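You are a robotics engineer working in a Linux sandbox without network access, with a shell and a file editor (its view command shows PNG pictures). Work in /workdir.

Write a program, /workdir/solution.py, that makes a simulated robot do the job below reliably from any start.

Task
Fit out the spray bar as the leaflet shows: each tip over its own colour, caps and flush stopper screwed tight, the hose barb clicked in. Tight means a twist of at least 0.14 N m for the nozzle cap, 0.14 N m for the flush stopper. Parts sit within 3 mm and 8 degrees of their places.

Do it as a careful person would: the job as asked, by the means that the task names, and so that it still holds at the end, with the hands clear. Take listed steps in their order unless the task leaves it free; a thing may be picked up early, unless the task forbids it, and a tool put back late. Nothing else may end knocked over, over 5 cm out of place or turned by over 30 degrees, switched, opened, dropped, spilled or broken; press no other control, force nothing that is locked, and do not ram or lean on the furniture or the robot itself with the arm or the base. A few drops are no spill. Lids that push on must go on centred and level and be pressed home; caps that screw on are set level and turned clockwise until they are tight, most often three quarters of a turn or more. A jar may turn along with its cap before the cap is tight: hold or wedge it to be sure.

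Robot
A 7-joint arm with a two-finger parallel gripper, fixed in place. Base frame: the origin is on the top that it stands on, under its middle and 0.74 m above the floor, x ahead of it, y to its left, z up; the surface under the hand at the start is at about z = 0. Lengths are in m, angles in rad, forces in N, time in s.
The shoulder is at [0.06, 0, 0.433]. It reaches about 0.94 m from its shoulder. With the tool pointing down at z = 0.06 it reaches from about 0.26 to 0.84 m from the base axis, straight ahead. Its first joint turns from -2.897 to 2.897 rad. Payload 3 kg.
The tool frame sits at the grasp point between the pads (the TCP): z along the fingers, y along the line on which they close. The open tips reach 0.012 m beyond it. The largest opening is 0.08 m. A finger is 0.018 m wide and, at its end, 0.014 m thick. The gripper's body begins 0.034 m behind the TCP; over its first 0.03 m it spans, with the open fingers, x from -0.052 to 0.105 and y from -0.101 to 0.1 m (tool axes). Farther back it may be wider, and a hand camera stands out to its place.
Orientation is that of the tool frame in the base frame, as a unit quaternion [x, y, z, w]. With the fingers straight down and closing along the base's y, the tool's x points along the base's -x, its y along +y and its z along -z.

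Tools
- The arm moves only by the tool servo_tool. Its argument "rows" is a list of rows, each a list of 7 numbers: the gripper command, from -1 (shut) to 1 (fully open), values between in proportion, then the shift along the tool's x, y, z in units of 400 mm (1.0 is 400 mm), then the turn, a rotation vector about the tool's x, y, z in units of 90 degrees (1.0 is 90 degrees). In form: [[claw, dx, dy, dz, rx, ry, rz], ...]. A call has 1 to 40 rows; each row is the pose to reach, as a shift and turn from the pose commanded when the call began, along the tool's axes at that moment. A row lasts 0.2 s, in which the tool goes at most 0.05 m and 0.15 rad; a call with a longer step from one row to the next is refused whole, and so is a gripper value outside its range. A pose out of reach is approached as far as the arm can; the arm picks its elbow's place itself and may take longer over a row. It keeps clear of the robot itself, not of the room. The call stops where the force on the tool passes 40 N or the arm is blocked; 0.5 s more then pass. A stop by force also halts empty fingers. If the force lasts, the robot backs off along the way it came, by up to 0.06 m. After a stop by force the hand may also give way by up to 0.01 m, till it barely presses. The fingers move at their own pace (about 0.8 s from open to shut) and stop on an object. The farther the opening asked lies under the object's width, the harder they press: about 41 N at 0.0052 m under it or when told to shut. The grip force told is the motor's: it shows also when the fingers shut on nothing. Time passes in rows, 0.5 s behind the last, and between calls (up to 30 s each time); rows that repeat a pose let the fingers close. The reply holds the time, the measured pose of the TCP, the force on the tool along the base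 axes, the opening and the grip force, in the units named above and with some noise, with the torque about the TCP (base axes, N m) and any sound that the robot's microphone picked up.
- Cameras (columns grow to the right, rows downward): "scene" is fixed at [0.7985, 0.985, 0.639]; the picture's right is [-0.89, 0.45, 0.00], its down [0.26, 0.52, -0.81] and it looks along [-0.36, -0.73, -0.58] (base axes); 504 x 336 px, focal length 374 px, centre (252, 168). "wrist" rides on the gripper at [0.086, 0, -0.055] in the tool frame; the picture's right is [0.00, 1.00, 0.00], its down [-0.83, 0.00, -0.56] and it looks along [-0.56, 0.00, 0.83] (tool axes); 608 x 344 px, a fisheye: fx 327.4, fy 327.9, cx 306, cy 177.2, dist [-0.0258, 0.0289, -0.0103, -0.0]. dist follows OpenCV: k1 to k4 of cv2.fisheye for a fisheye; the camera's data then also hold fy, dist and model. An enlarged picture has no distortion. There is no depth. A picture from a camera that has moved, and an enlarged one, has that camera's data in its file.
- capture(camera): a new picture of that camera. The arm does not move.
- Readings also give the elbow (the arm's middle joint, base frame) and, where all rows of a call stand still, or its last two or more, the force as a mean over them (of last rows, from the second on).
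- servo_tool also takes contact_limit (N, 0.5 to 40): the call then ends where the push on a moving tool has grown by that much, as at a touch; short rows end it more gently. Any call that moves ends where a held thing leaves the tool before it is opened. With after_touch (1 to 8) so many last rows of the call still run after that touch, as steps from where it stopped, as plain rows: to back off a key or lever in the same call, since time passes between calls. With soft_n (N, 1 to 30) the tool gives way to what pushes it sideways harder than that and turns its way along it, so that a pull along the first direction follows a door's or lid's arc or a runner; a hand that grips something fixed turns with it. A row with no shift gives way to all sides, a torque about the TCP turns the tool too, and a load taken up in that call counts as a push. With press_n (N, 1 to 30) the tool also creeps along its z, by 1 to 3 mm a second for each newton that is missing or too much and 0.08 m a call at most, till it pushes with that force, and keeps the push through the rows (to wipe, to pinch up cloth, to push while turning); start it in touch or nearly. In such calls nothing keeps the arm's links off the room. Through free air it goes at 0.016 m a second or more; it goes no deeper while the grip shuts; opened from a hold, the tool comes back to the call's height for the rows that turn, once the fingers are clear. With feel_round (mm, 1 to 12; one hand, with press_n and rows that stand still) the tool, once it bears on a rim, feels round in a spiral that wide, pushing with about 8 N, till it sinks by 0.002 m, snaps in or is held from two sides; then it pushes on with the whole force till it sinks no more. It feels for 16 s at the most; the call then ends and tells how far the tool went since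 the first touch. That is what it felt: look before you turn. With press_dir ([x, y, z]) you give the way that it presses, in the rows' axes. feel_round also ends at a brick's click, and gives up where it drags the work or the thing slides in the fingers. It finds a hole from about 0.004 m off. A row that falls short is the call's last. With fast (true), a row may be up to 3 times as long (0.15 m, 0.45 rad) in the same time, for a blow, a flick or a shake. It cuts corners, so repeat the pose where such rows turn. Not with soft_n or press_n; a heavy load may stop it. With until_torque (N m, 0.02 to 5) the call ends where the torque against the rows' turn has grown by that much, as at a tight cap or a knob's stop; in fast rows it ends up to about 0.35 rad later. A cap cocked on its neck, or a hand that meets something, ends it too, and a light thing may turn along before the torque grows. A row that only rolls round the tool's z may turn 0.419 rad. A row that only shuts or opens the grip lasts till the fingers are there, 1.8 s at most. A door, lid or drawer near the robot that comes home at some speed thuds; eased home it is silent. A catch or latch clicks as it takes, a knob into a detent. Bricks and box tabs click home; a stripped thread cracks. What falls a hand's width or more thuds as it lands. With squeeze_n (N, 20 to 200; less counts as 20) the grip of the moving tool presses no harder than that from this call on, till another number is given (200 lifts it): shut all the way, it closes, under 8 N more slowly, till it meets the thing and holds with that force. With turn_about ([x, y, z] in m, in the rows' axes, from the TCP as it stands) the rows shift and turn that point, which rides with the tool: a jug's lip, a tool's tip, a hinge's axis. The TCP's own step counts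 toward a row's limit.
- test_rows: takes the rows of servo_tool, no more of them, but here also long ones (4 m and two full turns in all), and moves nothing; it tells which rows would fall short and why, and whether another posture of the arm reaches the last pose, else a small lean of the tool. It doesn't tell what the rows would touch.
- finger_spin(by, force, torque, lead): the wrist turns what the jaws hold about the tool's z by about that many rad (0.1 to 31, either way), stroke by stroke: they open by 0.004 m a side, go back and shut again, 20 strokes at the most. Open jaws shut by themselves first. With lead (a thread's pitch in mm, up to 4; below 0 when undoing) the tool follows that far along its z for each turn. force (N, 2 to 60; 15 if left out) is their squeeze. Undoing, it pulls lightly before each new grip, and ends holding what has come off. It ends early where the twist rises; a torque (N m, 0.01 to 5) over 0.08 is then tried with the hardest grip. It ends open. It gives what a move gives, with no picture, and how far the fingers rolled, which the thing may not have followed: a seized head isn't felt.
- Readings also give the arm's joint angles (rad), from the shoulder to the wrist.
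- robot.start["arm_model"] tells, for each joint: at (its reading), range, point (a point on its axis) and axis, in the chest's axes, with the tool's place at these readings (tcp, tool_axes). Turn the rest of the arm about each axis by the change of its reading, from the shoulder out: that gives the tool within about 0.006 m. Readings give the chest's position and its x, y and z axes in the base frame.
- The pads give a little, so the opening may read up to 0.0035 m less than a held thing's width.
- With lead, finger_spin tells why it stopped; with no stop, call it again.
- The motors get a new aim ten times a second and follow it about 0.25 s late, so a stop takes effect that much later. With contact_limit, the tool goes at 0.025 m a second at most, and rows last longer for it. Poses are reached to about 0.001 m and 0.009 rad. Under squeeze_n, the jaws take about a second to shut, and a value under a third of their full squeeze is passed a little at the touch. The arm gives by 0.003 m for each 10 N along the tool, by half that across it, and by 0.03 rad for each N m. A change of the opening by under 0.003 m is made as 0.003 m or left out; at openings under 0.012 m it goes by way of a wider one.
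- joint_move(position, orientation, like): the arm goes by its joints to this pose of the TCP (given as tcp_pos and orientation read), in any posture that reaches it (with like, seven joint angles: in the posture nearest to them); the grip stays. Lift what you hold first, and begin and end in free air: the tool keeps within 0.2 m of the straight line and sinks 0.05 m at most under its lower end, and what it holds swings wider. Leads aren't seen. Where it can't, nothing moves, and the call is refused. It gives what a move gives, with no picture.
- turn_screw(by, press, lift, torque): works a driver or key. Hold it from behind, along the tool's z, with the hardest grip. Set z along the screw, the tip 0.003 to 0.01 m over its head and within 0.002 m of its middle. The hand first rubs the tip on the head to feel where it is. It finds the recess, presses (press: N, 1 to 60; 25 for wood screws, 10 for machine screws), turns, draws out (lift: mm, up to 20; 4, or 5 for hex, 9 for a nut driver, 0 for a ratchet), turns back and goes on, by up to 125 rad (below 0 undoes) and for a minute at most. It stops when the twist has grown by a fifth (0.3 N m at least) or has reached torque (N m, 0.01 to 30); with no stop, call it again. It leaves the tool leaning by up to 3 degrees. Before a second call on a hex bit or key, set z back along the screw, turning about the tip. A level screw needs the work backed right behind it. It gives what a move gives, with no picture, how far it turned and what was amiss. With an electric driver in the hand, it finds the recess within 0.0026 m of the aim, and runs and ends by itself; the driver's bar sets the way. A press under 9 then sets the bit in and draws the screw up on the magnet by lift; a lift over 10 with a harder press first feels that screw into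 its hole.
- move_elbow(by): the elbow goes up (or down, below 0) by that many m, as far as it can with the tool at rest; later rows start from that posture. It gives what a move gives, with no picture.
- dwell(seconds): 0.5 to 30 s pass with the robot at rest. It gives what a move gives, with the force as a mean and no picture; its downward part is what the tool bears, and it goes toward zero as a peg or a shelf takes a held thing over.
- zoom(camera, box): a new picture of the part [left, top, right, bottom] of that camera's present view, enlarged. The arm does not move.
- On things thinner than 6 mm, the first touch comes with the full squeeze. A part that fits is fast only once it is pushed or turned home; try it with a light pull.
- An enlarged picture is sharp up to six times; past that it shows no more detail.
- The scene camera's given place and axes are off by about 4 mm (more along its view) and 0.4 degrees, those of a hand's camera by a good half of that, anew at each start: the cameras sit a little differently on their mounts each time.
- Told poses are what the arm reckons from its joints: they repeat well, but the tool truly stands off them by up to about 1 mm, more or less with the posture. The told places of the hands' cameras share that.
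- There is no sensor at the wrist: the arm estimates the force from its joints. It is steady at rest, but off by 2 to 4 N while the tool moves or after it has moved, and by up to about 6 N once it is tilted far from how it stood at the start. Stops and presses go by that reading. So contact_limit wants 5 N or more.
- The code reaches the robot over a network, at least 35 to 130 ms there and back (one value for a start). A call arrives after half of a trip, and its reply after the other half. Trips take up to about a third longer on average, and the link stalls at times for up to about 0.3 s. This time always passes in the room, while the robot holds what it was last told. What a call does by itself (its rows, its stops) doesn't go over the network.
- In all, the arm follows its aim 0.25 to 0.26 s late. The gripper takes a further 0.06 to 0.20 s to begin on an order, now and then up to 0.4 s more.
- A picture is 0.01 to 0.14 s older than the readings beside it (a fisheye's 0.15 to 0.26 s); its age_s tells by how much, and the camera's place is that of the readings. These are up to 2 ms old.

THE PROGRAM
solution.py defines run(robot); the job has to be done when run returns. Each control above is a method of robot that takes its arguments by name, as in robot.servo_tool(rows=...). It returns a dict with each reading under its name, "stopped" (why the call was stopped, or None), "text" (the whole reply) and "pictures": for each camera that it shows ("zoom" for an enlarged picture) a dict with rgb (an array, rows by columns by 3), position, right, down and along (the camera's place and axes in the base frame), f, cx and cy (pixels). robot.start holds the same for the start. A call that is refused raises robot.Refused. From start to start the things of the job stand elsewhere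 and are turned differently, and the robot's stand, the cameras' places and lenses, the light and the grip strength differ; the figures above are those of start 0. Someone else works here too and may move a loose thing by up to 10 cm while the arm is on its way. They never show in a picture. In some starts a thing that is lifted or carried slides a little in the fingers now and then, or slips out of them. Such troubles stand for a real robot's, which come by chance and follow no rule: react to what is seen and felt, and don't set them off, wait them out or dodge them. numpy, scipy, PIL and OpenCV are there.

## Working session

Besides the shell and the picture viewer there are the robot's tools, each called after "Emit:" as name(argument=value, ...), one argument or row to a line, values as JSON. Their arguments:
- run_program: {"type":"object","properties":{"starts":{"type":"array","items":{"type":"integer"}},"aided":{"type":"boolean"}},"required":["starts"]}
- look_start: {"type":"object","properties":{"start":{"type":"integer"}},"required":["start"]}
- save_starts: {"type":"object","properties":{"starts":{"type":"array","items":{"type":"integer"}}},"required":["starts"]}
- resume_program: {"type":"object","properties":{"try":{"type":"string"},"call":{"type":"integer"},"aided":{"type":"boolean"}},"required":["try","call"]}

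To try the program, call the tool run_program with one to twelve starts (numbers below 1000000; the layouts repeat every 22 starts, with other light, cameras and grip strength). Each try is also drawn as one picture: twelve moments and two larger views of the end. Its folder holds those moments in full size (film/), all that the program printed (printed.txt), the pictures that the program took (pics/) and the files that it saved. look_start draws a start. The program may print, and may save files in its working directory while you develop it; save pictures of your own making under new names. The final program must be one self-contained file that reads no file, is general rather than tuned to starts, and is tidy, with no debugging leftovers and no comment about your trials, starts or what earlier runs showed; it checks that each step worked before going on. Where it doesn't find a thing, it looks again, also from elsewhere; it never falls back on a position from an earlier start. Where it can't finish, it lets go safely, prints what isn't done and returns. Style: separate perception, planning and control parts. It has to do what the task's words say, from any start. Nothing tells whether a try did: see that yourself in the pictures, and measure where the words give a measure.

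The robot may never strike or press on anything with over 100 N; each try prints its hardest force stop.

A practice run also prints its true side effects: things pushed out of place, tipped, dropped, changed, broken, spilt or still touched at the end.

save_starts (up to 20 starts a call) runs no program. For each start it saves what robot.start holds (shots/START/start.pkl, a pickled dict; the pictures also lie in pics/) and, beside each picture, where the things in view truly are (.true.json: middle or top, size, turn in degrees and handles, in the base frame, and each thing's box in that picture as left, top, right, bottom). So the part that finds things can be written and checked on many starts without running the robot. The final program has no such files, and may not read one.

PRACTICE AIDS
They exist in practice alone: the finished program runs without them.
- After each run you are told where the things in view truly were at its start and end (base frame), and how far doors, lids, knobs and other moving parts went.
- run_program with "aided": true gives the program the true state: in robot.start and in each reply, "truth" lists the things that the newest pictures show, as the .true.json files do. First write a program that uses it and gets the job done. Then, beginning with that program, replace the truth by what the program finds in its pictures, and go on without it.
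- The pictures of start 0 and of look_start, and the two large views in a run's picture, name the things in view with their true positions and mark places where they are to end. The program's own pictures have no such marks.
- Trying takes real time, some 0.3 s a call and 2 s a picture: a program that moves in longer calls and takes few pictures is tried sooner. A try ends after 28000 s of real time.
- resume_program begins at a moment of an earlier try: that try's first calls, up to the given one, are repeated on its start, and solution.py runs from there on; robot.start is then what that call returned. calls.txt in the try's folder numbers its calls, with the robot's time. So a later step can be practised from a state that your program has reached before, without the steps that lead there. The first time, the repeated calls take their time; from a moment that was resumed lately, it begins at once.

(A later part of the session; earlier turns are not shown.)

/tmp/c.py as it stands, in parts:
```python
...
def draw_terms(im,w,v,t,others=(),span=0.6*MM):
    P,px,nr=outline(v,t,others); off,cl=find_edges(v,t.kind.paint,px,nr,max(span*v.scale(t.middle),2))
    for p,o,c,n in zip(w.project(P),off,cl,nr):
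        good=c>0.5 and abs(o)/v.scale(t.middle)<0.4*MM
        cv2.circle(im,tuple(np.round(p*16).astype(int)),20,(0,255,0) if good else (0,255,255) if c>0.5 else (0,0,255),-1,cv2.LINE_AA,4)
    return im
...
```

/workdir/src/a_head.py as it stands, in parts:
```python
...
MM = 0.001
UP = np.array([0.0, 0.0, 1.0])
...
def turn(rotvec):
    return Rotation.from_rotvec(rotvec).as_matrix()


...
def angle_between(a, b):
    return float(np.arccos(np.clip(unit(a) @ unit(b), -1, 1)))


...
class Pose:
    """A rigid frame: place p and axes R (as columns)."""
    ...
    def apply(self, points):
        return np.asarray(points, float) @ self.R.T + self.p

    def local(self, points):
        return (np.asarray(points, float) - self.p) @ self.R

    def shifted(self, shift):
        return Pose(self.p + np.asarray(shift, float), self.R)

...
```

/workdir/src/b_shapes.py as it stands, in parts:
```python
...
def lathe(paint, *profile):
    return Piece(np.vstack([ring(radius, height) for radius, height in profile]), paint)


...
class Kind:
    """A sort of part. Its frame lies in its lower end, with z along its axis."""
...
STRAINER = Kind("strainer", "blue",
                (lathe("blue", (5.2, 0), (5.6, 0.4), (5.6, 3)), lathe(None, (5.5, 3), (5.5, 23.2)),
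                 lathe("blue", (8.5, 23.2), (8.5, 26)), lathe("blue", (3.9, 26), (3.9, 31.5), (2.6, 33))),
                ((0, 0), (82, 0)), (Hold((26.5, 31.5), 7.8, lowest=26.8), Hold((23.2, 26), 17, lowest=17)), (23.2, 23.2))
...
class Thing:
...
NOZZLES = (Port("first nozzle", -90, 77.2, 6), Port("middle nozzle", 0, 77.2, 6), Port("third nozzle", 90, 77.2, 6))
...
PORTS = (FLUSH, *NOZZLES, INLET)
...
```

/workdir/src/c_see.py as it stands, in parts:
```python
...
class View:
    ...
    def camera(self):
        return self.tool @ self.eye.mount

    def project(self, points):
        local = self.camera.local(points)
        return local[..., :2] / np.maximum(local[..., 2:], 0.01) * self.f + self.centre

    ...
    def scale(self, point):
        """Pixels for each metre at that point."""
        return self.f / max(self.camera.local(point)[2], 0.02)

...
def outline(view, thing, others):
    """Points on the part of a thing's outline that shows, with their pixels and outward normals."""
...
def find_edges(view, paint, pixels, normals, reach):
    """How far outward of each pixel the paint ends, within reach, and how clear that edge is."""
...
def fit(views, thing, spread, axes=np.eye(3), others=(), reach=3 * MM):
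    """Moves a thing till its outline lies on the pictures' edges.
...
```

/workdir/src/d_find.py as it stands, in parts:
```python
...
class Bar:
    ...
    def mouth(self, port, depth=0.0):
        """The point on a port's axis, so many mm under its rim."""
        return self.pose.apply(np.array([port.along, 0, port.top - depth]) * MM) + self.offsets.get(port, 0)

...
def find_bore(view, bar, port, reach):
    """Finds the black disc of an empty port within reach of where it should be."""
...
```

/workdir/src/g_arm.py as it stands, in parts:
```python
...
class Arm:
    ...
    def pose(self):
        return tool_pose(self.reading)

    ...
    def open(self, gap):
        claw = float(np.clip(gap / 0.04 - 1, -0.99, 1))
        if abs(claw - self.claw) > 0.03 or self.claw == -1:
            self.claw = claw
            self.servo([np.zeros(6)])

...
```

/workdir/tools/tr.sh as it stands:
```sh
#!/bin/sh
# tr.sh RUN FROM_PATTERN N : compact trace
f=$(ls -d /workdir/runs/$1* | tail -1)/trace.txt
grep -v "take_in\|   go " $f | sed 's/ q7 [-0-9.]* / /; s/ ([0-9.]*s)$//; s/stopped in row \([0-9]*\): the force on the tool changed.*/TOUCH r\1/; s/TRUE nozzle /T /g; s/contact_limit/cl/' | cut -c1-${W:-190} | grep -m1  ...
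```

```bash
cd /workdir && for r in 016_start66 016_start67 016_start68; do echo == $r; grep -n -A7 ">> put" runs/$r/trace.txt | grep -v "take_in\|   go \|view\|joint" | sed 's/ q7 [-0-9.]* / /; s/ ([0-9.]*s)$//; s/stopped in row \([0-9]*\): the force on the tool changed.*/TOUCH r\1/' | cut -c1-170 | grep -v "in hand" | head -60; done
```

```text
== 016_start66
120:>> put [371.7 209.2  53.7] first nozzle
121-  ! go Setback no free way leads there
122-  ! put Setback no free way leads there
123->> empty_hand 
124->> lay_down 
--
154:>> put [371.7 209.2  53.7] first nozzle
159-     #72 servo 25 {'contact_limit': 6} t143 [371.  207.  106.7] F [-1.3, -0.2, -0.4] Mz 0.11 gap 15.6  ['TOUCH r16
160-   feel_along [[370.7 207.1 135.8] [370.7 207.1  90.3]] 0.0267 6 -> 0.0164
161-     #73 servo 3  t144 [370.3 207.1 135.5] F [-1.5, 0.7, -2.3] Mz 0.1 gap 15.6  
--
223:>> put [371.7 209.2  53.7] first nozzle
228-     #109 servo 25 {'contact_limit': 6} t210 [372.8 208.6 105.9] F [0.6, 1.5, 0.5] Mz 0.09 gap 15.6  ['TOUCH r16
229-   feel_along [[372.6 207.6 135.4] [372.6 207.6  89.9]] 0.0267 6 -> 0.0160
230-     #110 servo 3  t212 [372.8 206.8 136.1] F [1.2, 0.1, -1.5] Mz -0.04 gap 15.6  
--
292:>> put [371.7 209.2  53.7] first nozzle
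297-     #146 servo 25 {'contact_limit': 6} t280 [371.3 210.6 105.9] F [-0.9, 0.1, -1.7] Mz 0.19 gap 15.6  ['TOUCH r17
298-   feel_along [[370.7 210.3 135.6] [370.7 210.3  90.1]] 0.0267 6 -> 0.0158
299-     #147 servo 3  t281 [370.  210.4 135.5] F [-1.1, -0.3, -2.8] Mz 0.04 gap 15.6  
--
361:>> put [371.7 209.2  53.7] first nozzle
366-     #183 servo 25 {'contact_limit': 6} t347 [372.5 208.5 106.1] F [-0.1, 0.7, -0.5] Mz -0.03 gap 15.6  ['TOUCH r16
367-   feel_along [[372.3 207.8 135.6] [372.3 207.8  90.1]] 0.0267 6 -> 0.0160
368-     #184 servo 3  t348 [372.7 207.7 135.8] F [2.0, 1.1, -1.7] Mz -0.01 gap 15.6  
--
430:>> put [371.7 209.2  53.7] first nozzle
435-     #220 servo 25 {'contact_limit': 6} t415 [371.3 210.9 104.7] F [0.2, 1.7, 0.0] Mz 0.1 gap 15.3  ['TOUCH r18
436-   feel_along [[370.8 210.3 135.8] [370.8 210.3  90.3]] 0.0267 6 -> 0.0144
437-     #221 servo 3  t416 [370.5 209.9 135.8] F [1.4, -0.7, -3.1] Mz 0.08 gap 15.3  
--
499:>> put [371.7 209.2  53.7] first nozzle
504-     #257 servo 25 {'contact_limit': 6} t485 [371.5 213.4  93.7] F [0.5, 0.3, 0.0] Mz 0.08 gap 6.5  ['TOUCH r25
505-   feel_along [[371.9 212.1 138.1] [371.9 212.1  92.6]] 0.0267 6 -> 0.0018
506-     #258 servo 1  t487 [372.1 212.   93.5] F [-0.8, -1.0, 0.3] Mz 0.02 gap 14.6  
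--
545:>> put [435.4 273.   53.6] middle nozzle
546-  ! go Setback no free way leads there
547-  ! put Setback no free way leads there
548->> empty_hand 
549->> lay_down 
--
579:>> put [435.4 273.   53.6] middle nozzle
580-  ! go Setback no free way leads there
581-  ! put Setback no free way leads there
582->> empty_hand 
583->> lay_down 
586-     #294 servo 17 {'contact_limit': 7} t552 [252.7 335.9  30.8] F [0.6, 1.2, 0.3] Mz 0.09 gap 15.6  ['TOUCH r15
--
612:>> put [435.4 273.   53.6] middle nozzle
617-     #310 servo 25 {'contact_limit': 6} t579 [435.  272.8 105. ] F [0.6, -1.1, 1.5] Mz 0.19 gap 15.3  ['TOUCH r17
618-   feel_along [[434.3 272.8 135.6] [434.3 272.8  90.1]] 0.0267 6 -> 0.0149
619-     #311 servo 3  t580 [433.6 273.  136. ] F [-0.9, 0.3, -2.8] Mz -0.03 gap 15.3  
--
691:>> put [435.4 273.   53.6] middle nozzle
696-     #352 servo 25 {'contact_limit': 6} t656 [437.4 272.4 106.5] F [0.1, 2.3, -2.2] Mz 0.03 gap 15.6  ['TOUCH r16
697-   feel_along [[437.1 272.5 135.5] [437.1 272.5  90. ]] 0.0267 6 -> 0.0165
698-     #353 servo 3  t658 [437.  272.6 135.7] F [0.3, 1.2, -3.8] Mz 0.02 gap 15.6  
--
764:>> put [435.4 273.   53.6] middle nozzle
== 016_start67
118:>> put [406.6 102.   52.8] first nozzle
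119-  ! go Setback no free way leads there
120-  ! put Setback no free way leads there
121->> empty_hand 
122->> lay_down 
--
152:>> put [406.6 102.   52.8] first nozzle
157-     #70 servo 25 {'contact_limit': 6} t144 [406.4 101.2 104.1] F [2.9, 0.5, 2.4] Mz 0.01 gap 15.5  ['TOUCH r17
158-   feel_along [[406.5 100.4 134.6] [406.5 100.4  89.1]] 0.0267 6 -> 0.0151
159-     #71 servo 3  t146 [407.2 100.  134.5] F [1.3, 0.9, 0.9] Mz 0.0 gap 15.5  
--
221:>> put [406.6 102.   52.8] first nozzle
226-     #107 servo 25 {'contact_limit': 6} t213 [407.2 101.9 103.6] F [0.8, -1.2, 2.1] Mz -0.09 gap 15.6  ['TOUCH r18
227-   feel_along [[406.1 102.7 134.7] [406.1 102.7  89.2]] 0.0267 6 -> 0.0145
228-     #108 servo 3  t214 [405.2 103.8 134.5] F [1.9, -0.4, 0.6] Mz -0.09 gap 15.6  
--
290:>> put [406.6 102.   52.8] first nozzle
295-     #144 servo 25 {'contact_limit': 6} t281 [406.1 100.7 104.9] F [1.9, -0.5, 3.5] Mz -0.07 gap 15.6  ['TOUCH r16
296-   feel_along [[406.1 100.9 134.5] [406.1 100.9  89. ]] 0.0267 6 -> 0.0159
297-     #145 servo 3  t283 [405.8 101.1 134.6] F [1.2, 0.1, 0.8] Mz -0.11 gap 15.6  
--
351:>> put [470.3 165.6  52.6] middle nozzle
357-     #177 servo 25 {'contact_limit': 6} t341 [470.2 165.9 105. ] F [2.4, -0.9, 3.2] Mz 0.1 gap 15.6  ['TOUCH r16
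358-   feel_along [[469.5 165.8 134.6] [469.5 165.8  89.1]] 0.0267 6 -> 0.0159
--
421:>> put [470.3 165.6  52.6] middle nozzle
422-  ! go Setback no free way leads there
423-  ! put Setback no free way leads there
424->> empty_hand 
425->> lay_down 
428-     #213 servo 17 {'contact_limit': 7} t408 [428.3 328.8  29.4] F [0.2, -2.0, 2.2] Mz -0.23 gap 15.6  ['TOUCH r17
--
454:>> put [470.3 165.6  52.6] middle nozzle
459-     #229 servo 25 {'contact_limit': 6} t436 [470.2 165.6 103.7] F [0.6, -0.7, 3.2] Mz -0.15 gap 15.6  ['TOUCH r18
460-   feel_along [[468.5 165.7 135. ] [468.5 165.7  89.5]] 0.0267 6 -> 0.0143
461-     #230 servo 3  t437 [467.1 164.8 135.2] F [1.3, -0.6, 0.7] Mz -0.09 gap 15.6  
--
548:>> put [534.1 229.3  52.8] third nozzle
553-     #277 servo 25 {'contact_limit': 6} t523 [534.1 229.5 103.1] F [4.7, -0.4, 2.9] Mz -0.07 gap 15.1  ['TOUCH r19
554-   feel_along [[532.9 229.5 134.6] [532.9 229.5  89.1]] 0.0267 6 -> 0.0140
555-     #278 servo 3  t524 [532.6 229.4 134.5] F [2.1, -1.2, -0.3] Mz -0.25 gap 15.1  
--
617:>> put [534.1 229.3  52.8] third nozzle
622-     #314 servo 25 {'contact_limit': 6} t592 [535.7 227.2 105.2] F [1.6, 0.1, 2.0] Mz 0.05 gap 15.6  ['TOUCH r18
623-   feel_along [[535.  227.  134.6] [535.  227.   89.1]] 0.0267 6 -> 0.0161
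624-     #315 servo 3  t594 [536.2 225.7 135. ] F [1.5, -0.3, 1.4] Mz -0.01 gap 15.6  
--
686:>> put [534.1 229.3  52.8] third nozzle
691-     #351 servo 25 {'contact_limit': 6} t661 [532.7 231.5 104.9] F [3.4, 0.5, 2.7] Mz 0.08 gap 15.6  ['TOUCH r17
692-   feel_along [[532.6 230.4 134.9] [532.6 230.4  89.4]] 0.0267 6 -> 0.0155
693-     #352 servo 3  t663 [532.8 229.2 135.4] F [1.0, -0.2, 1.3] Mz -0.24 gap 15.6  
--
755:>> put [534.1 229.3  52.8] third nozzle
760-     #388 servo 25 {'contact_limit': 6} t731 [534.2 228.4 104.1] F [0.7, 0.8, 2.4] Mz -0.21 gap 15.3  ['TOUCH r17
761-   feel_along [[534.  227.9 134.9] [534.  227.9  89.4]] 0.0267 6 -> 0.0147
762-     #389 servo 3  t732 [533.6 227.2 135.1] F [1.8, 0.5, 1.0] Mz -0.03 gap 15.3  
--
816:>> put [406.6 102.   78.6] first nozzle
821-     #420 servo 18 {'contact_limit': 6} t797 [407.1 103.9  94.7] F [1.8, -0.4, 1.6] Mz -0.07 gap 16.0  ['TOUCH r18
822-   feel_along [[406.6 103.3 138.5] [406.6 103.3  93. ]] 0.0107 6 -> 0.0019
== 016_start68
122:>> put [ 359.9 -215.4   53.4] first nozzle
123-  ! go Setback no free way leads there
124-  ! put Setback no free way leads there
125->> empty_hand 
126->> lay_down 
--
156:>> put [ 359.9 -215.4   53.4] first nozzle
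157-  ! go Setback no free way leads there
158-  ! put Setback no free way leads there
159->> empty_hand 
160->> lay_down 
163-     #72 servo 17 {'contact_limit': 7} t145 [632.8  27.1  29.6] F [0.1, 0.7, 0.6] Mz 0.11 gap 15.6  ['TOUCH r16
--
189:>> put [ 359.9 -215.4   53.4] first nozzle
190-  ! go Setback no free way leads there
191-  ! put Setback no free way leads there
192->> empty_hand 
193->> lay_down 
196-     #87 servo 17 {'contact_limit': 7} t171 [630.4  23.5  30.6] F [-2.0, 0.1, 6.2] Mz 0.11 gap 15.6  
--
222:>> put [ 359.9 -215.4   53.4] first nozzle
223-  ! go Setback no free way leads there
224-  ! put Setback no free way leads there
225->> empty_hand 
226->> lay_down 
229-     #102 servo 17 {'contact_limit': 7} t197 [633.5  27.9  30. ] F [-0.2, 0.2, -0.2] Mz 0.07 gap 15.6  ['TOUCH r17
--
259:>> put [ 359.9 -215.4   53.4] first nozzle
260-  ! go Setback no free way leads there
261-  ! put Setback no free way leads there
262->> empty_hand 
263->> lay_down 
266-     #119 servo 17 {'contact_limit': 7} t228 [627.4  25.8  30.3] F [-0.3, -0.4, 2.7] Mz 0.08 gap 15.6  ['TOUCH r16
--
292:>> put [ 359.9 -215.4   53.4] first nozzle
293-  ! go Setback no free way leads there
294-  ! put Setback no free way leads there
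295->> empty_hand 
296->> lay_down 
299-     #134 servo 17 {'contact_limit': 7} t254 [614.3  24.9  30.3] F [-0.4, 0.5, 1.8] Mz 0.24 gap 15.6  ['TOUCH r17
--
325:>> put [ 359.9 -215.4   53.4] first nozzle
326-  ! go Setback no free way leads there
327-  ! put Setback no free way leads there
328->> empty_hand 
329->> lay_down 
332-     #149 servo 17 {'contact_limit': 7} t280 [610.2  21.7  29.9] F [-1.0, 1.9, 1.3] Mz 0.17 gap 15.6  ['TOUCH r17
--
358:>> put [ 359.9 -215.4   53.4] first nozzle
359-  ! go Setback no free way leads there
360-  ! put Setback no free way leads there
361->> empty_hand 
362->> lay_down 
365-     #164 servo 17 {'contact_limit': 7} t305 [613.8  25.7  29.9] F [1.3, 0.9, 0.4] Mz -0.08 gap 15.6  ['TOUCH r16
```

```bash
cd /workdir && grep -n "stopped in row" runs/016_start67/trace.txt | head -3; sed -n 1,12p runs/016_start67/calls.txt; grep -n "^44[3-6]\b" runs/016_start67/calls.txt | cut -c1-600
```

```text
126:     #54 servo 17 {'contact_limit': 7} t116 [434.1 328.4  29.9] F [1.9, -1.4, 3.9] Mz -0.04 gap 15.6 q7 0.112  ['stopped in row 15: the force on the tool changed by as much as was asked; the commanded pose now lies on the r'] (4.6s)
157:     #70 servo 25 {'contact_limit': 6} t144 [406.4 101.2 104.1] F [2.9, 0.5, 2.4] Mz 0.01 gap 15.5 q7 -1.045  ['stopped in row 17: the force on the tool changed by as much as was asked; the commanded pose now lies on the r'] (4.1s)
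162:     #73 servo 25 {'contact_limit': 6} t150 [407.1 100.7 104.8] F [1.6, 0.3, 2.4] Mz -0.09 gap 15.5 q7 -1.031  ['stopped in row 17: the force on the tool changed by as much as was asked; the commanded pose now lies on the r'] (4.2s)
1 1.0 s servo_tool
2 2.4 s servo_tool
3 8.0 s joint_move
4 8.3 s zoom
5 8.7 s zoom
6 14.4 s servo_tool
7 16.4 s joint_move
8 16.8 s zoom
9 18.9 s joint_move
10 19.3 s zoom
11 23.1 s joint_move
12 23.4 s zoom
443:443 838.2 s joint_move
444:444 838.6 s zoom
445:445 842.8 s servo_tool
446:446 844.2 s servo_tool
```

```bash
cd /workdir && W=230 tools/tr.sh 016_start67 ">> do seal first" 34; for r in 016_start66 016_start68; do echo == $r; grep -n -A16 ">> put .* 7[0-9]\.[0-9]\] " runs/$r/trace.txt | grep -v "take_in\|   go \|joint" | sed 's/ q7 [-0-9.]* / /; s/ ([0-9.]*s)$//; s/stopped in row \([0-9]*\): the force on the tool changed.*/TOUCH r\1/' | cut -c1-210  | head -50; done
```

```text
>> do seal first nozzle
     #407 joint 0  t769 [715.5 442.1  96.9] F [1.7, -0.3, 0.5] Mz -0.06 gap 23.3 qerr0.06 
     #408 view 129
     #409 joint 0  t775 [719.7 437.1 100.1] F [1.6, 0.8, 0.7] Mz 0.03 gap 23.3 qerr0.06 
     #410 view 130
   examine <seal [720.4 440.4  11.1] fl9.6 tilt0 yaw-1 m0.94> -> <seal [717.9 441.2  16.2] fl14.7 tilt0 yaw-1 m0.97>
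   transfer <seal [717.9 441.2  16.2] fl14.7 tilt0 yaw-1 m0.97> [406.6 102.   78.6] -> <way [720.  440.9  25.3] c0.9 pitch12 yaw-10 n2 gap29>
>> pick <seal [717.9 441.2  16.2] fl14.7 tilt0 yaw-1 m0.97> [<way [720.  440.9  25.3] c0.9 pitch12 yaw-10 n2 gap29>]
     #411 servo 1  t778 [719.7 437.2 100.2] F [2.5, 1.2, 0.8] Mz 0.16 gap 29.2  
     #412 joint 0  t779 [720.3 441.   85.4] F [2.1, 0.0, -0.1] Mz -0.2 gap 29.2 qerr0.01 
     #413 view 131 TRUE rubber seal [0.718, 0.442, 0.017] tilt0 yaw-135.0 z[0.015, 0.018]
   fit [<view 131>] <seal [718.4 441.1  16.2] fl14.6 tilt1 yaw-1 m1.00> moved [ 0.6 -0.1 -0. ]
     #414 servo 20 {'cl': 7} t784 [720.5 441.2  25.6] F [1.7, 0.2, 2.5] Mz -0.18 gap 29.2  
   feel_along [[720.5 440.7  85.3] [720.5 440.7  25.3]] -> 0.0000
     #415 servo 1 {'squeeze_n': 20} t786 [720.4 441.2  25.4] F [1.7, 0.2, 2.5] Mz -0.18 gap 16.0  
     #416 servo 5  t787 [720.1 440.7  85.2] F [1.8, 1.8, 1.2] Mz -0.3 gap 16.0  
     #417 view 132 TRUE rubber seal [0.718, 0.442, 0.077] tilt3 yaw-134.0 z[0.075, 0.08]
   in hand <seal [718.9 440.8  76.3] fl74.6 tilt2 yaw-1 m1.00> moved [-0.7 -0.1 -0.2] [-1.8  0.   0.8]
>> put [406.6 102.   78.6] first nozzle
     #418 joint 0  t792 [406.5 103.6 138.8] F [2.2, 0.8, 1.8] Mz -0.25 gap 16.0 qerr0.03 
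     #419 view 133 TRUE rubber seal [0.406, 0.102, 0.131] tilt1 yaw-58.0 z[0.129, 0.132]
   in hand <seal [406.5 102.4 129.9] fl128.4 tilt0 yaw75 m1.00> moved [ 0. -0.  0.] [-0.5  0.   0.2]
     #420 servo 18 {'cl': 6} t797 [407.1 103.9  94.7] F [1.8, -0.4, 1.6] Mz -0.07 gap 16.0  ['TOUCH r18
   feel_along [[406.6 103.3 138.5] [406.6 103.3  93. ]] 0.0107 6 -> 0.0019
     #421 servo 1  t798 [406.6 103.2  94.8] F [2.3, 0.5, 3.4] Mz -0.12 gap 24.0  
     #422 servo 5  t799 [406.8 102.8 138.5] F [1.4, 1.2, 0.2] Mz -0.26 gap 24.0  
>> check_seat <seal [406.6 102.   80.1] fl78.6 tilt0 yaw75 m1.00> first nozzle
     #423 view 134 TRUE rubber seal [0.407, 0.102, 0.081] tilt0 yaw-57.0 z[0.079, 0.082] T strainer [0.406, 0.102, 0.071] tilt0 yaw-164.0 z[0.054, 0.087]
   paint_agrees <view 134> <strainer [406.6 102.   69.3] fl52.8 tilt0 yaw-47 m0.90> [24] -> 0.5180
   paint_agrees <view 134> <strainer [406.6 102.   69.3] fl52.8 tilt0 yaw-47 m0.90> [23] -> 0.3765
   sits_right <view 134> <seal [406.6 102.   80.1] fl78.6 tilt0 yaw75 m1.00> Site -> None
>> pat_down <seal [406.6 102.   80.1] fl78.6 tilt0 yaw75 m1.00>
     #424 servo 1  t801 [406.5 102.9 138.5] F [1.4, 0.9, 0.3] Mz -0.24 gap 10.9  
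     #425 joint 0  t803 [406.6 102.1 125.6] F [3.4, -1.2, 2.9] Mz -0.21 gap 10.9 qerr0.02 
     #426 servo 16 {'cl': 7} t807 [406.6 102.1  93.9] F [2.6, -0.8, 3.9] Mz -0.21 gap 10.9  
== 016_start66
1002:>> put [371.7 209.2  79.5] first nozzle
1005-     #510 view 158 TRUE rubber seal [0.373, 0.208, 0.131] tilt1 yaw-58.0 z[0.129, 0.132]
1006-   in hand <seal [371.8 208.7 131.4] fl129.9 tilt0 yaw75 m1.00> moved [ 0.1 -0.   0.1] [0. 0. 0.]
1007-     #511 servo 18 {'contact_limit': 6} t953 [371.8 210.7  97. ] F [0.2, 1.3, -0.6] Mz 0.1 gap 16.1  ['TOUCH r18
1008-   feel_along [[371.2 210.5 139.9] [371.2 210.5  94.4]] 0.0107 6 -> 0.0027
1009-     #512 servo 4  t954 [370.6 209.7 139.8] F [-0.9, 0.9, -2.3] Mz -0.05 gap 16.1  
1010-     #513 view 159 TRUE rubber seal [0.372, 0.208, 0.131] tilt1 yaw-57.0 z[0.129, 0.132]
1011-   in hand <seal [371.1 208.5 131.4] fl129.9 tilt0 yaw75 m1.00> moved [-0.  0.  0.] [-0.  -0.1 -0.1]
1012-     #514 servo 18 {'contact_limit': 6} t959 [370.1 210.9  94.6] F [-1.8, 0.1, -0.5] Mz 0.01 gap 16.1  
1013-   feel_along [[370.1 210.7 139.9] [370.1 210.7  94.4]] 0.0107 6 -> 0.0000
1014-     #515 servo 1  t960 [370.1 210.9  94.5] F [-1.8, 0.1, -0.7] Mz 0.01 gap 24.2  
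1015-     #516 servo 5  t962 [369.5 210.1 139.5] F [-1.3, 0.1, -0.5] Mz -0.07 gap 24.2  
1016->> check_seat <seal [371.7 209.2  81. ] fl79.5 tilt0 yaw75 m1.00> first nozzle
1017-     #517 view 160 TRUE nozzle strainer [0.371, 0.209, 0.071] tilt0 yaw71.0 z[0.054, 0.087] TRUE rubber seal [0.371, 0.209, 0.081] tilt0 yaw-57.0 z[0.079, 0.082]
1018-   paint_agrees <view 160> <strainer [371.7 209.2  70.2] fl53.7 tilt0 yaw0 m0.90> [24] -> 0.6215
--
1044:>> put [435.4 273.   79.4] middle nozzle
1047-     #530 view 165 TRUE rubber seal [0.437, 0.272, 0.13] tilt1 yaw-74.0 z[0.128, 0.131]
1048-   in hand <seal [435.6 272.9 130.1] fl128.5 tilt1 yaw60 m1.00> moved [-0.  0.  0.] [0.6 0.  0.1]
1049-     #531 servo 18 {'contact_limit': 6} t989 [437.  272.6  96.2] F [0.1, -0.7, -2.5] Mz -0.03 gap 15.9  ['TOUCH r17
1050-   feel_along [[436.9 272.4 138. ] [436.9 272.4  92.5]] 0.0107 6 -> 0.0037
1051-     #532 servo 4  t991 [436.4 272.2 137.7] F [0.3, 0.3, -2.6] Mz -0.09 gap 15.9  
1052-     #533 view 166 TRUE rubber seal [0.436, 0.271, 0.13] tilt1 yaw-74.0 z[0.128, 0.131]
1053-   in hand <seal [434.8 272.8 129.5] fl128.1 tilt0 yaw60 m1.00> moved [-0.  0.  0.] [0.2 0.  0. ]
1054-     #534 servo 18 {'contact_limit': 6} t995 [436.3 273.1  95.2] F [-0.5, 0.5, -0.6] Mz 0.12 gap 15.9  ['TOUCH r18
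1055-   feel_along [[436.  273.2 138. ] [436.  273.2  92.5]] 0.0107 6 -> 0.0027
1056-     #535 servo 4  t997 [435.  272.7 137.5] F [0.8, 0.1, -2.1] Mz 0.11 gap 15.9  
1057-     #536 view 167 TRUE rubber seal [0.435, 0.272, 0.13] tilt1 yaw-74.0 z[0.128, 0.132]
1058-   in hand <seal [433.4 273.2 129.3] fl127.9 tilt0 yaw60 m1.00> moved [-0.  0.  0.] [ 0.1 -0.   0. ]
1059-     #537 servo 18 {'contact_limit': 6} t1001 [438.  272.2  96.9] F [-0.6, 1.0, -0.4] Mz 0.23 gap 15.9  ['TOUCH r17
1060-   feel_along [[437.9 271.7 138.1] [437.9 271.7  92.6]] 0.0107 6 -> 0.0044
--
1106:>> put [498.8 336.8  79.6] third nozzle
1109-     #562 view 176 TRUE rubber seal [0.499, 0.336, 0.129] tilt1 yaw-119.0 z[0.127, 0.131]
1110-   in hand <seal [498.4 336.8 129.6] fl128.0 tilt1 yaw15 m1.00> moved [-0.   0.   0.1] [0.4 0.3 0.4]
1111-     #563 servo 18 {'contact_limit': 6} t1052 [500.1 338.8  95. ] F [-0.3, -0.1, -1.0] Mz 0.25 gap 15.6  
1112-   feel_along [[499.8 338.6 140.1] [499.8 338.6  94.6]] 0.0107 6 -> 0.0000
1113-     #564 servo 1  t1054 [500.1 338.8  94.9] F [0.1, -0.2, -1.7] Mz 0.25 gap 23.4  
1114-     #565 servo 5  t1055 [499.7 338.2 140.1] F [1.2, -1.2, -3.2] Mz 0.16 gap 23.4  
1115->> check_seat <seal [498.8 336.8  81.1] fl79.6 tilt0 yaw15 m1.00> third nozzle
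1116-     #566 view 177 TRUE rubber seal [0.499, 0.336, 0.081] tilt0 yaw-119.0 z[0.079, 0.082] TRUE nozzle strainer [0.499, 0.336, 0.071] tilt0 yaw-156.0 z[0.054, 0.087]
1117-   paint_agrees <view 177> <strainer [498.8 336.8  70.3] fl53.8 tilt0 yaw2 m0.82> [24] -> 0.4524
1118-   paint_agrees <view 177> <strainer [498.8 336.8  70.3] fl53.8 tilt0 yaw2 m0.82> [23] -> 0.3325
1119-   sits_right <view 177> <seal [498.8 336.8  81.1] fl79.6 tilt0 yaw15 m1.00> Site -> None
1120->> pat_down <seal [498.8 336.8  81.1] fl79.6 tilt0 yaw15 m1.00>
1121-     #567 servo 1  t1057 [499.8 338.5 140. ] F [1.2, -1.3, -3.2] Mz 0.17 gap 11.4  
== 016_start68
```

```bash
cd /workdir && export PYTHONPATH=$PYTHONPATH:. && cat > /tmp/a.py <<'E'
exec(open('tools/dev.py').read())
G,eye,site,V=load('016_start66')
ims=[]
for n in range(len(G['views'])):
    l=G['views'][n]
    tr=[t for t in (l['truth'] or []) if 'strainer' in t['name']]
    if not tr: continue
    v=V(n)
    if v.f<900: continue
    for t in tr:
        c=np.array(t['centre'])
        if np.linalg.norm(v.project(c)-v.frame/2)<130 and n<100:
            print(n,t['centre'],t['tilt'],t['foot_top_z'],round(v.gap*1000,1),'ang %.0f'%np.degrees(angle_between(c-v.camera.p,-UP)),'d %.3f'%np.linalg.norm(c-v.camera.p),bool(v.loads))
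E
python3 /tmp/a.py | awk 'NR<=14 || NR>50' | head -50
```

```text
19 [0.632, 0.335, 0.017] 0 [0.0, 0.033] 29.1 ang 34 d 0.160 False
20 [0.631, 0.334, 0.076] 0 [0.06, 0.093] 15.6 ang 51 d 0.118 True
23 [0.254, 0.332, 0.017] 0 [0.0, 0.033] 28.6 ang 34 d 0.159 False
24 [0.253, 0.332, 0.076] 0 [0.059, 0.092] 15.6 ang 51 d 0.115 True
25 [0.37, 0.206, 0.122] 3 [0.104, 0.139] 15.6 ang 47 d 0.115 True
26 [0.369, 0.206, 0.121] 5 [0.104, 0.139] 15.6 ang 47 d 0.115 True
27 [0.37, 0.207, 0.121] 5 [0.104, 0.138] 15.6 ang 48 d 0.116 True
28 [0.369, 0.205, 0.121] 4 [0.104, 0.139] 15.6 ang 49 d 0.116 True
29 [0.368, 0.206, 0.121] 4 [0.104, 0.138] 15.6 ang 49 d 0.115 True
30 [0.37, 0.205, 0.121] 4 [0.103, 0.138] 15.6 ang 50 d 0.115 True
31 [0.37, 0.208, 0.12] 3 [0.103, 0.137] 15.6 ang 50 d 0.115 True
34 [0.253, 0.328, 0.017] 0 [0.0, 0.033] 28.6 ang 34 d 0.158 False
35 [0.253, 0.328, 0.076] 0 [0.06, 0.093] 15.6 ang 51 d 0.115 True
36 [0.372, 0.206, 0.122] 3 [0.105, 0.14] 15.6 ang 48 d 0.115 True
81 [0.371, 0.209, 0.071] 0 [0.054, 0.087] 14.6 ang 32 d 0.155 False
86 [0.604, 0.333, 0.017] 0 [0.0, 0.033] 28.6 ang 34 d 0.160 False
87 [0.603, 0.333, 0.077] 0 [0.06, 0.093] 15.6 ang 51 d 0.115 True
90 [0.254, 0.331, 0.017] 0 [0.0, 0.033] 28.6 ang 34 d 0.160 False
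91 [0.254, 0.331, 0.077] 1 [0.06, 0.093] 15.6 ang 51 d 0.115 True
94 [0.255, 0.333, 0.017] 0 [0.0, 0.033] 28.6 ang 34 d 0.159 False
95 [0.255, 0.332, 0.077] 0 [0.06, 0.093] 15.3 ang 52 d 0.114 True
96 [0.433, 0.271, 0.123] 4 [0.105, 0.14] 15.3 ang 48 d 0.114 True
97 [0.432, 0.272, 0.123] 4 [0.106, 0.14] 15.3 ang 48 d 0.114 True
98 [0.432, 0.271, 0.123] 3 [0.106, 0.14] 15.1 ang 48 d 0.114 True
99 [0.43, 0.272, 0.123] 3 [0.106, 0.14] 15.6 ang 48 d 0.113 True
```

```bash
cd /workdir && export PYTHONPATH=$PYTHONPATH:. && cat > /tmp/a.py <<'E'
exec(open('tools/dev.py').read())
G,eye,site,V=load('016_start66')
ims=[]
for n in (19,20,23,24,79,81):
    v=V(n)
    t=min([t for t in v.truth if 'strainer' in t['name']],key=lambda t:np.linalg.norm(v.project(np.array(t['centre']))-v.frame/2))
    th=Thing(STRAINER,Pose(np.array([*t['centre'][:2],t['foot_top_z'][0]]),np.eye(3)))
    th=fit([v],th,(1*MM,1*MM,0.3*MM,1e-3,1e-3,1e-3),others=site.bar.solids)
    print(n,t['centre'],t['tilt'],th.pose.p,th.match)
    im,w=zoomed(v,th.middle,0.022,500)
    ims.append(label(draw_terms(im,w,v,th,site.bar.solids),str(n)))
sheet(ims,3)
E
python3 /tmp/a.py
```

```text
19 [0.632, 0.335, 0.017] 0 [0.6319 0.3357 0.    ] 0.6535042524337769
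20 [0.631, 0.334, 0.076] 0 [0.6307 0.3351 0.0601] 0.5661050081253052
23 [0.254, 0.332, 0.017] 0 [ 0.2537  0.333  -0.    ] 0.6643069386482239
24 [0.253, 0.332, 0.076] 0 [0.2532 0.3332 0.0591] 0.5562038421630859
79 [0.251, 0.332, 0.077] 0 [0.2504 0.3333 0.0601] 0.48992565274238586
81 [0.371, 0.209, 0.071] 0 [0.3714 0.2098 0.0541] 0.8970588445663452
```

View /tmp/m.png

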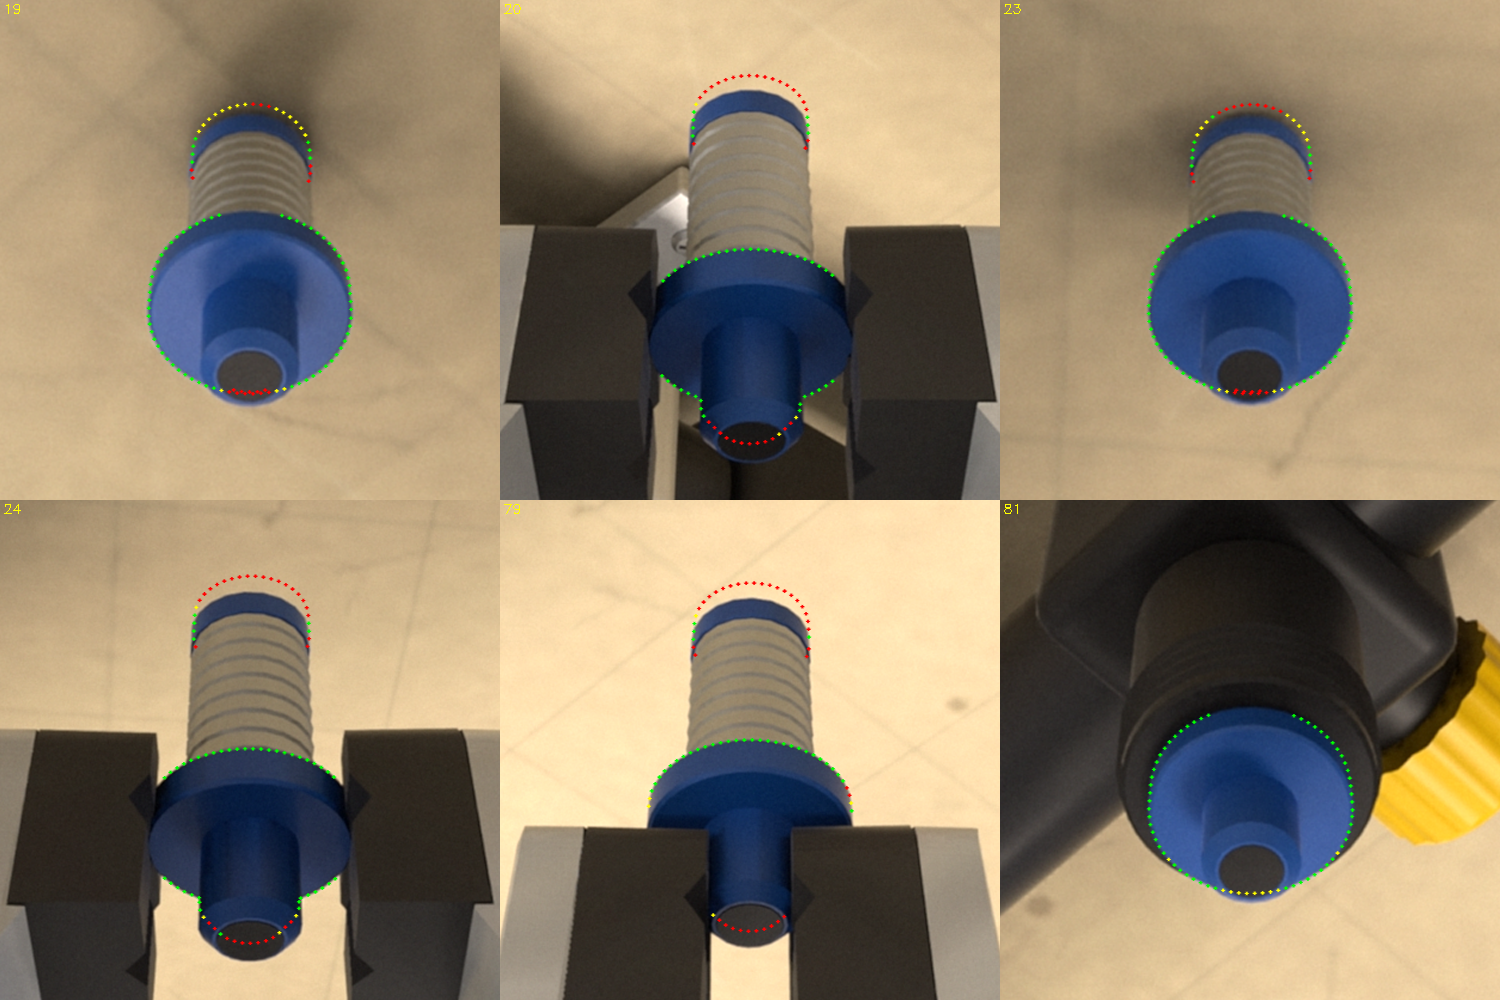

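```bash
cd /workdir && export PYTHONPATH=$PYTHONPATH:. && cat > /tmp/a.py <<'E'
exec(open('tools/dev.py').read())
data=[]
for run in ('016_start66','016_start67','016_start68'):
    G,eye,site,V=load(run); seen=set()
    for n in range(len(G['views'])):
        l=G['views'][n]
        if l['f']<900: continue
        v=V(n)
        for t in [t for t in (l['truth'] or []) if 'strainer' in t['name'] and t['tilt']==0]:
            c=np.array(t['centre']); key=(tuple(np.round(c,2)),round(v.gap,3))
            if np.linalg.norm(v.project(c)-v.frame/2)<130 and key not in seen and not (0.05<c[2]<0.074) and len(seen)<9:
                seen.add(key); data.append((v,Pose(np.array([*c[:2],t['foot_top_z'][0]]),np.eye(3))))
print(len(data))
def kind_of(x):
    r0,z0,r1,z1,f0,f1,fr,sr,c0,tr=x
    return Kind("strainer","blue",(lathe("blue",(r0,0),(r1,z0),(r1,z1)),lathe(None,(r1+0.1,z1),(r1+0.1,f0)),lathe("blue",(fr,f0),(fr,f1)),lathe("blue",(sr,f1),(sr,c0),(tr,33))),((0,0),),(),(0,0))
x=np.array([5.2,0.4,5.6,3,22.2,25,8.5,3.9,31.5,2.9])
poses=[p for _,p in data]
for it,span in enumerate((1.5,1,0.6,0.5)):
    k=kind_of(x); obs=[]
    for i,(v,p) in enumerate(data):
        th=fit([v],Thing(k,p),(0.15*MM,0.15*MM,0.1*MM,0.003,0.003,1e-3),reach=span*MM); poses[i]=th.pose
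        P,px,nr=outline(v,th,()); off,cl=find_edges(v,'blue',px,nr,span*MM*v.scale(th.middle))
        obs.append((v,p,px[cl>0.6]+off[cl>0.6,None]*nr[cl>0.6]))
    def res(y):
        k=kind_of(y[:10]); out=[(y[:10]-x)/1.0,y[10:]/0.4]
        for i,(v,p,e) in enumerate(obs):
            q=p.shifted(y[10+3*i:13+3*i]*MM); d=[]
            for piece in k.pieces:
                if piece.paint:
                    h=ConvexHull(v.project(q.apply(piece.points))).equations; d.append((e@h[:,:2].T+h[:,2]).max(1))
            d=np.array(d); out.append(d[np.abs(d).argmin(0),np.arange(len(e))]/v.scale(q.p)/MM/0.3)
        return np.concatenate(out)
    s=least_squares(res,np.r_[x,np.zeros(3*len(data))],loss='cauchy',diff_step=None,max_nfev=8); x=s.x[:10]
    print(np.round(x,2),np.round(s.x[10:].reshape(-1,3).mean(0),2),np.round(s.x[10:].reshape(-1,3).std(0),2),np.median(np.abs(s.fun))*0.3)
E
time python3 /tmp/a.py
```

```text
26
[ 4.61  1.28  5.61  3.55 21.88 24.87  8.44  4.36 31.28  3.  ] [0.24 0.05 0.25] [0.35 0.75 0.56] 0.055364897168447426
[ 3.86  1.54  5.61  4.2  22.11 24.99  8.46  4.01 32.05  3.06] [0.16 0.02 0.1 ] [0.33 0.63 0.42] 0.04514512527640591
[ 3.85  1.7   5.6   4.74 22.2  25.07  8.44  4.   32.03  3.16] [ 0.14 -0.09  0.04] [0.33 0.59 0.34] 0.05354368760196696
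[ 3.85  1.78  5.61  5.13 22.25 25.12  8.44  4.05 32.01  3.23] [ 0.13 -0.05  0.03] [0.33 0.54 0.32] 0.05223874321722775
real	0m20.846s
user	0m22.996s
sys	0m0.340s
```

```bash
cd /workdir && export PYTHONPATH=$PYTHONPATH:. && cat > /tmp/a.py <<'E'
exec(open('tools/dev.py').read())
for run in ('015_start66','016_start66','016_start67','016_start68'):
    try: G,eye,site,V=load(run)
    except Exception as e: print(run,e); continue
    S=[]
    for n in range(4,22):
        v=V(n)
        if v.f<900: continue
        for p in PORTS:
            if np.linalg.norm(v.project(site.bar.mouth(p))-v.frame/2)<60:
                s=find_bore(v,site.bar,p,3*MM)
                if s: S.append(s)
    def res(x):
        m=eye.told@Pose(x[:3],turn(x[3:6])); pose=Pose(site.bar.pose.p*[1,1,0]+[x[6],x[7],0],turn(x[8]*UP)@site.bar.pose.R); e=[x[:6]/np.array([2.5*MM,2.5*MM,6*MM,.005,.005,.005])]
        for s in S:
            h=x[9] if s.port in NOZZLES else x[10]
            pl=(s.view.tool@m).local(pose.apply([s.port.along*MM,0,h]))
            e.append((pl[:2]/pl[2]-s.place[:2]/s.place[2])*pl[2]/(0.2*MM))
        return np.concatenate(e)
    s=least_squares(res,np.r_[np.zeros(9),0.076,0.063],x_scale=0.001); C=np.sqrt(np.diag(np.linalg.inv(s.jac.T@s.jac)))
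    print(run,len(S),np.round(s.x*1000,1),np.round(C[9:]*1000,2),np.round(np.abs(s.fun[6:]).max(),1))
E
time python3 /tmp/a.py
```

```text
015_start66 11 [ 0.7 -0.9 -5.4 -3.1  1.2  2.2  0.1  0.  -0.9 79.5 65.5] [3.12 3.1 ] 1.7
016_start66 12 [ 1.1 -2.5 -5.7 -0.5 -1.5  2.7  0.  -0.  -0.1 75.7 62.4] [0.24 0.25] 1.9
016_start67 10 [ 0.6  2.4  2.3 -2.4  1.7 -0.9 -0.  -0.  -0.3 74.8 61.2] [0.3  0.28] 1.4
016_start68 11 [ 3.3 -0.9  0.2 -2.9  1.6  1.9 -0.1 -0.  -0.4 75.3 61. ] [0.28 0.26] 1.6
real	0m1.716s
user	0m1.708s
sys	0m0.201s
```

```bash
cd /workdir && grep -h "left the tool\|slip" runs/016*/trace.txt | cut -c1-200 | head; W=260 tools/tr.sh 016_start66 ">> do yellow tip" 30; grep -n "REFUSED\|out of reach" runs/016_start66/trace.txt | cut -c1-330 | head -12
```

```text
>> do yellow tip first nozzle
     #573 joint 0  t1068 [408.8 172.4  97.5] F [-0.7, -0.2, -2.8] Mz 0.1 gap 11.4 qerr0.07 
     #574 view 179
     #575 joint 0  t1073 [412.8 171.2  93.9] F [0.9, 1.0, -3.0] Mz -0.06 gap 11.4 qerr0.01 
     #576 view 180
   examine <yellow tip [411.9 171.6  11. ] fl3.2 tilt2 yaw2 m0.83> -> <yellow tip [410.3 169.2   9.3] fl1.7 tilt0 yaw3 m0.95>
   transfer <yellow tip [410.3 169.2   9.3] fl1.7 tilt0 yaw3 m0.95> [371.7 209.2  82.1] -> <way [408.2 170.9  20.9] c1.3 pitch-12 yaw-40 n2 gap24>
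>> pick <yellow tip [410.3 169.2   9.3] fl1.7 tilt0 yaw3 m0.95> [<way [408.2 170.9  20.9] c1.3 pitch-12 yaw-40 n2 gap24>]
     #577 servo 1  t1076 [412.7 171.2  93.8] F [0.8, 1.0, -3.0] Mz -0.06 gap 24.4  
     #578 joint 0  t1078 [408.2 171.7  81. ] F [0.3, 0.6, -1.3] Mz 0.13 gap 24.4 qerr0.00 
     #579 view 181 TRUE yellow nozzle tip [0.41, 0.168, 0.008] tilt0 yaw42.0 z[0.0, 0.015]
   fit [<view 181>] <yellow tip [410.5 169.2   9.2] fl1.6 tilt0 yaw3 m1.00> moved [ 0.2  0.  -0. ]
     #580 servo 20 {'cl': 7} t1083 [408.6 170.8  21.3] F [-0.1, -0.8, -2.5] Mz 0.19 gap 24.4  
   feel_along [[408.4 171.   80.8] [408.4 171.   20.8]] -> 0.0000
     #581 servo 1 {'squeeze_n': 200} t1084 [408.6 170.8  21.2] F [0.0, -0.8, -2.5] Mz 0.19 gap 10.9  
     #582 servo 5  t1086 [408.2 170.8  81. ] F [-0.8, -0.7, -2.1] Mz 0.04 gap 10.9  
     #583 view 182 TRUE yellow nozzle tip [0.41, 0.168, 0.067] tilt0 yaw42.0 z[0.06, 0.075]
   in hand <yellow tip [410.5 169.2  68.9] fl61.3 tilt1 yaw3 m1.00> moved [-0.3  0.2  0.1] [ 0.1 -0.1 -0. ]
>> put [371.7 209.2  82.1] first nozzle
     #584 joint 0  t1088 [369.  208.7 147.2] F [0.3, -0.5, -1.4] Mz 0.03 gap 10.9 qerr0.02 
     #585 view 183 TRUE yellow nozzle tip [0.372, 0.208, 0.133] tilt1 yaw84.0 z[0.126, 0.141]
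   in hand <yellow tip [371.8 209.1 135. ] fl127.4 tilt0 yaw45 m1.00> moved [-0.2  0.1  0.1] [ 0.2 -0.1 -0. ]
     #586 servo 17 {'cl': 6} t1092 [369.  209.3 102.9] F [-0.9, 0.4, -0.3] Mz 0.21 gap 10.9  ['TOUCH r17
   feel_along [[369.  208.8 146.9] [369.  208.8 101.4]] 0.0081 6 -> 0.0016
     #587 servo 1  t1093 [369.  209.3 102.9] F [-0.8, 0.4, -0.4] Mz 0.2 gap 18.7  
     #588 servo 5  t1095 [369.3 208.2 146.5] F [-1.0, 0.3, -2.9] Mz -0.07 gap 18.7  
>> check_seat <yellow tip [371.7 209.2  89.7] fl82.1 tilt0 yaw45 m1.00> first nozzle
     #589 view 184 T strainer [0.372, 0.209, 0.071] tilt0 yaw71.0 z[0.054, 0.087] TRUE rubber seal [0.372, 0.208, 0.081] tilt0 yaw-57.0 z[0.079, 0.082] TRUE yellow nozzle tip [0.372, 0.209, 0.09] tilt0 yaw84.0 z[0.082, 0.097]
   fit [<view 184>] <yellow tip [371.7 209.4  89.8] fl82.2 tilt0 yaw44 m1.00> moved [-0.   0.2  0.2]
   sits_right <view 184> <yellow tip [371.7 209.2  89.7] fl82.1 tilt0 yaw45 m1.00> Site -> <yellow tip [371.7 209.2  89.7] fl82.1 tilt0 yaw44 m1.00>
>> do purple tip middle nozzle
1220:   #614 joint_move REFUSED it found no way there; nothing moved
1224:     #618 servo 20  t1164 [203.2 -23.   84. ] F [0.2, 0.5, -0.9] Mz 0.1 gap 24.2 q7 -1.145  ["out of reach, approached as far as the arm can: row 12 (row 12: the arm would meet the robot's body; short by "] (2.9s)
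1228:     #620 servo 22 {'contact_limit': 7} t1166 [203.2 -23.   84. ] F [0.3, 0.5, -0.9] Mz 0.1 gap 24.2 q7 -1.145  ["out of reach, approached as far as the arm can: row 1 (row 1: the arm would meet the robot's body; short by 0."] (1.2s)
1232:     #623 servo 3  t1169 [203.2 -23.   83.9] F [0.3, 0.5, -0.9] Mz 0.1 gap 23.9 q7 -1.145  ["out of reach, approached as far as the arm can: row 1 (row 1: the arm would meet the robot's body; short by 0."] (0.7s)
1251:   #633 joint_move REFUSED it found no way there; nothing moved
1255:     #637 servo 20  t1210 [203.7 -23.2  84.3] F [-0.7, 0.3, -1.7] Mz 0.24 gap 23.9 q7 -0.874  ["out of reach, approached as far as the arm can: row 12 (row 12: the arm would meet the robot's body; short by "] (2.5s)
1259:     #639 servo 22 {'contact_limit': 7} t1211 [203.7 -23.2  84.3] F [-0.7, 0.3, -1.7] Mz 0.23 gap 23.9 q7 -0.874  ["out of reach, approached as far as the arm can: row 1 (row 1: the arm would meet the robot's body; short by 0."] (1.2s)
1263:     #642 servo 3  t1214 [203.7 -23.3  84.2] F [-0.2, 0.0, -1.4] Mz 0.2 gap 23.9 q7 -0.874  ["out of reach, approached as far as the arm can: row 1 (row 1: the arm would meet the robot's body; short by 0."] (0.7s)
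1281:   #651 joint_move REFUSED it found no way there; nothing moved
1285:     #655 servo 20  t1255 [203.7 -23.5  84.1] F [-1.3, 1.2, -1.7] Mz 0.11 gap 23.9 q7 -0.867  ["out of reach, approached as far as the arm can: row 12 (row 12: the arm would meet the robot's body; short by "] (2.5s)
1289:     #657 servo 22 {'contact_limit': 7} t1256 [203.6 -23.5  84.1] F [-1.2, 1.3, -1.7] Mz 0.12 gap 23.9 q7 -0.867  ["out of reach, approached as far as the arm can: row 1 (row 1: the arm would meet the robot's body; short by 0."] (1.2s)
1293:     #660 servo 3  t1259 [203.7 -23.5  84.1] F [-1.3, 1.3, -1.6] Mz 0.11 gap 23.9 q7 -0.867  ["out of reach, approached as far as the arm can: row 1 (row 1: the arm would meet the robot's body; short by 0."] (0.7s)
```

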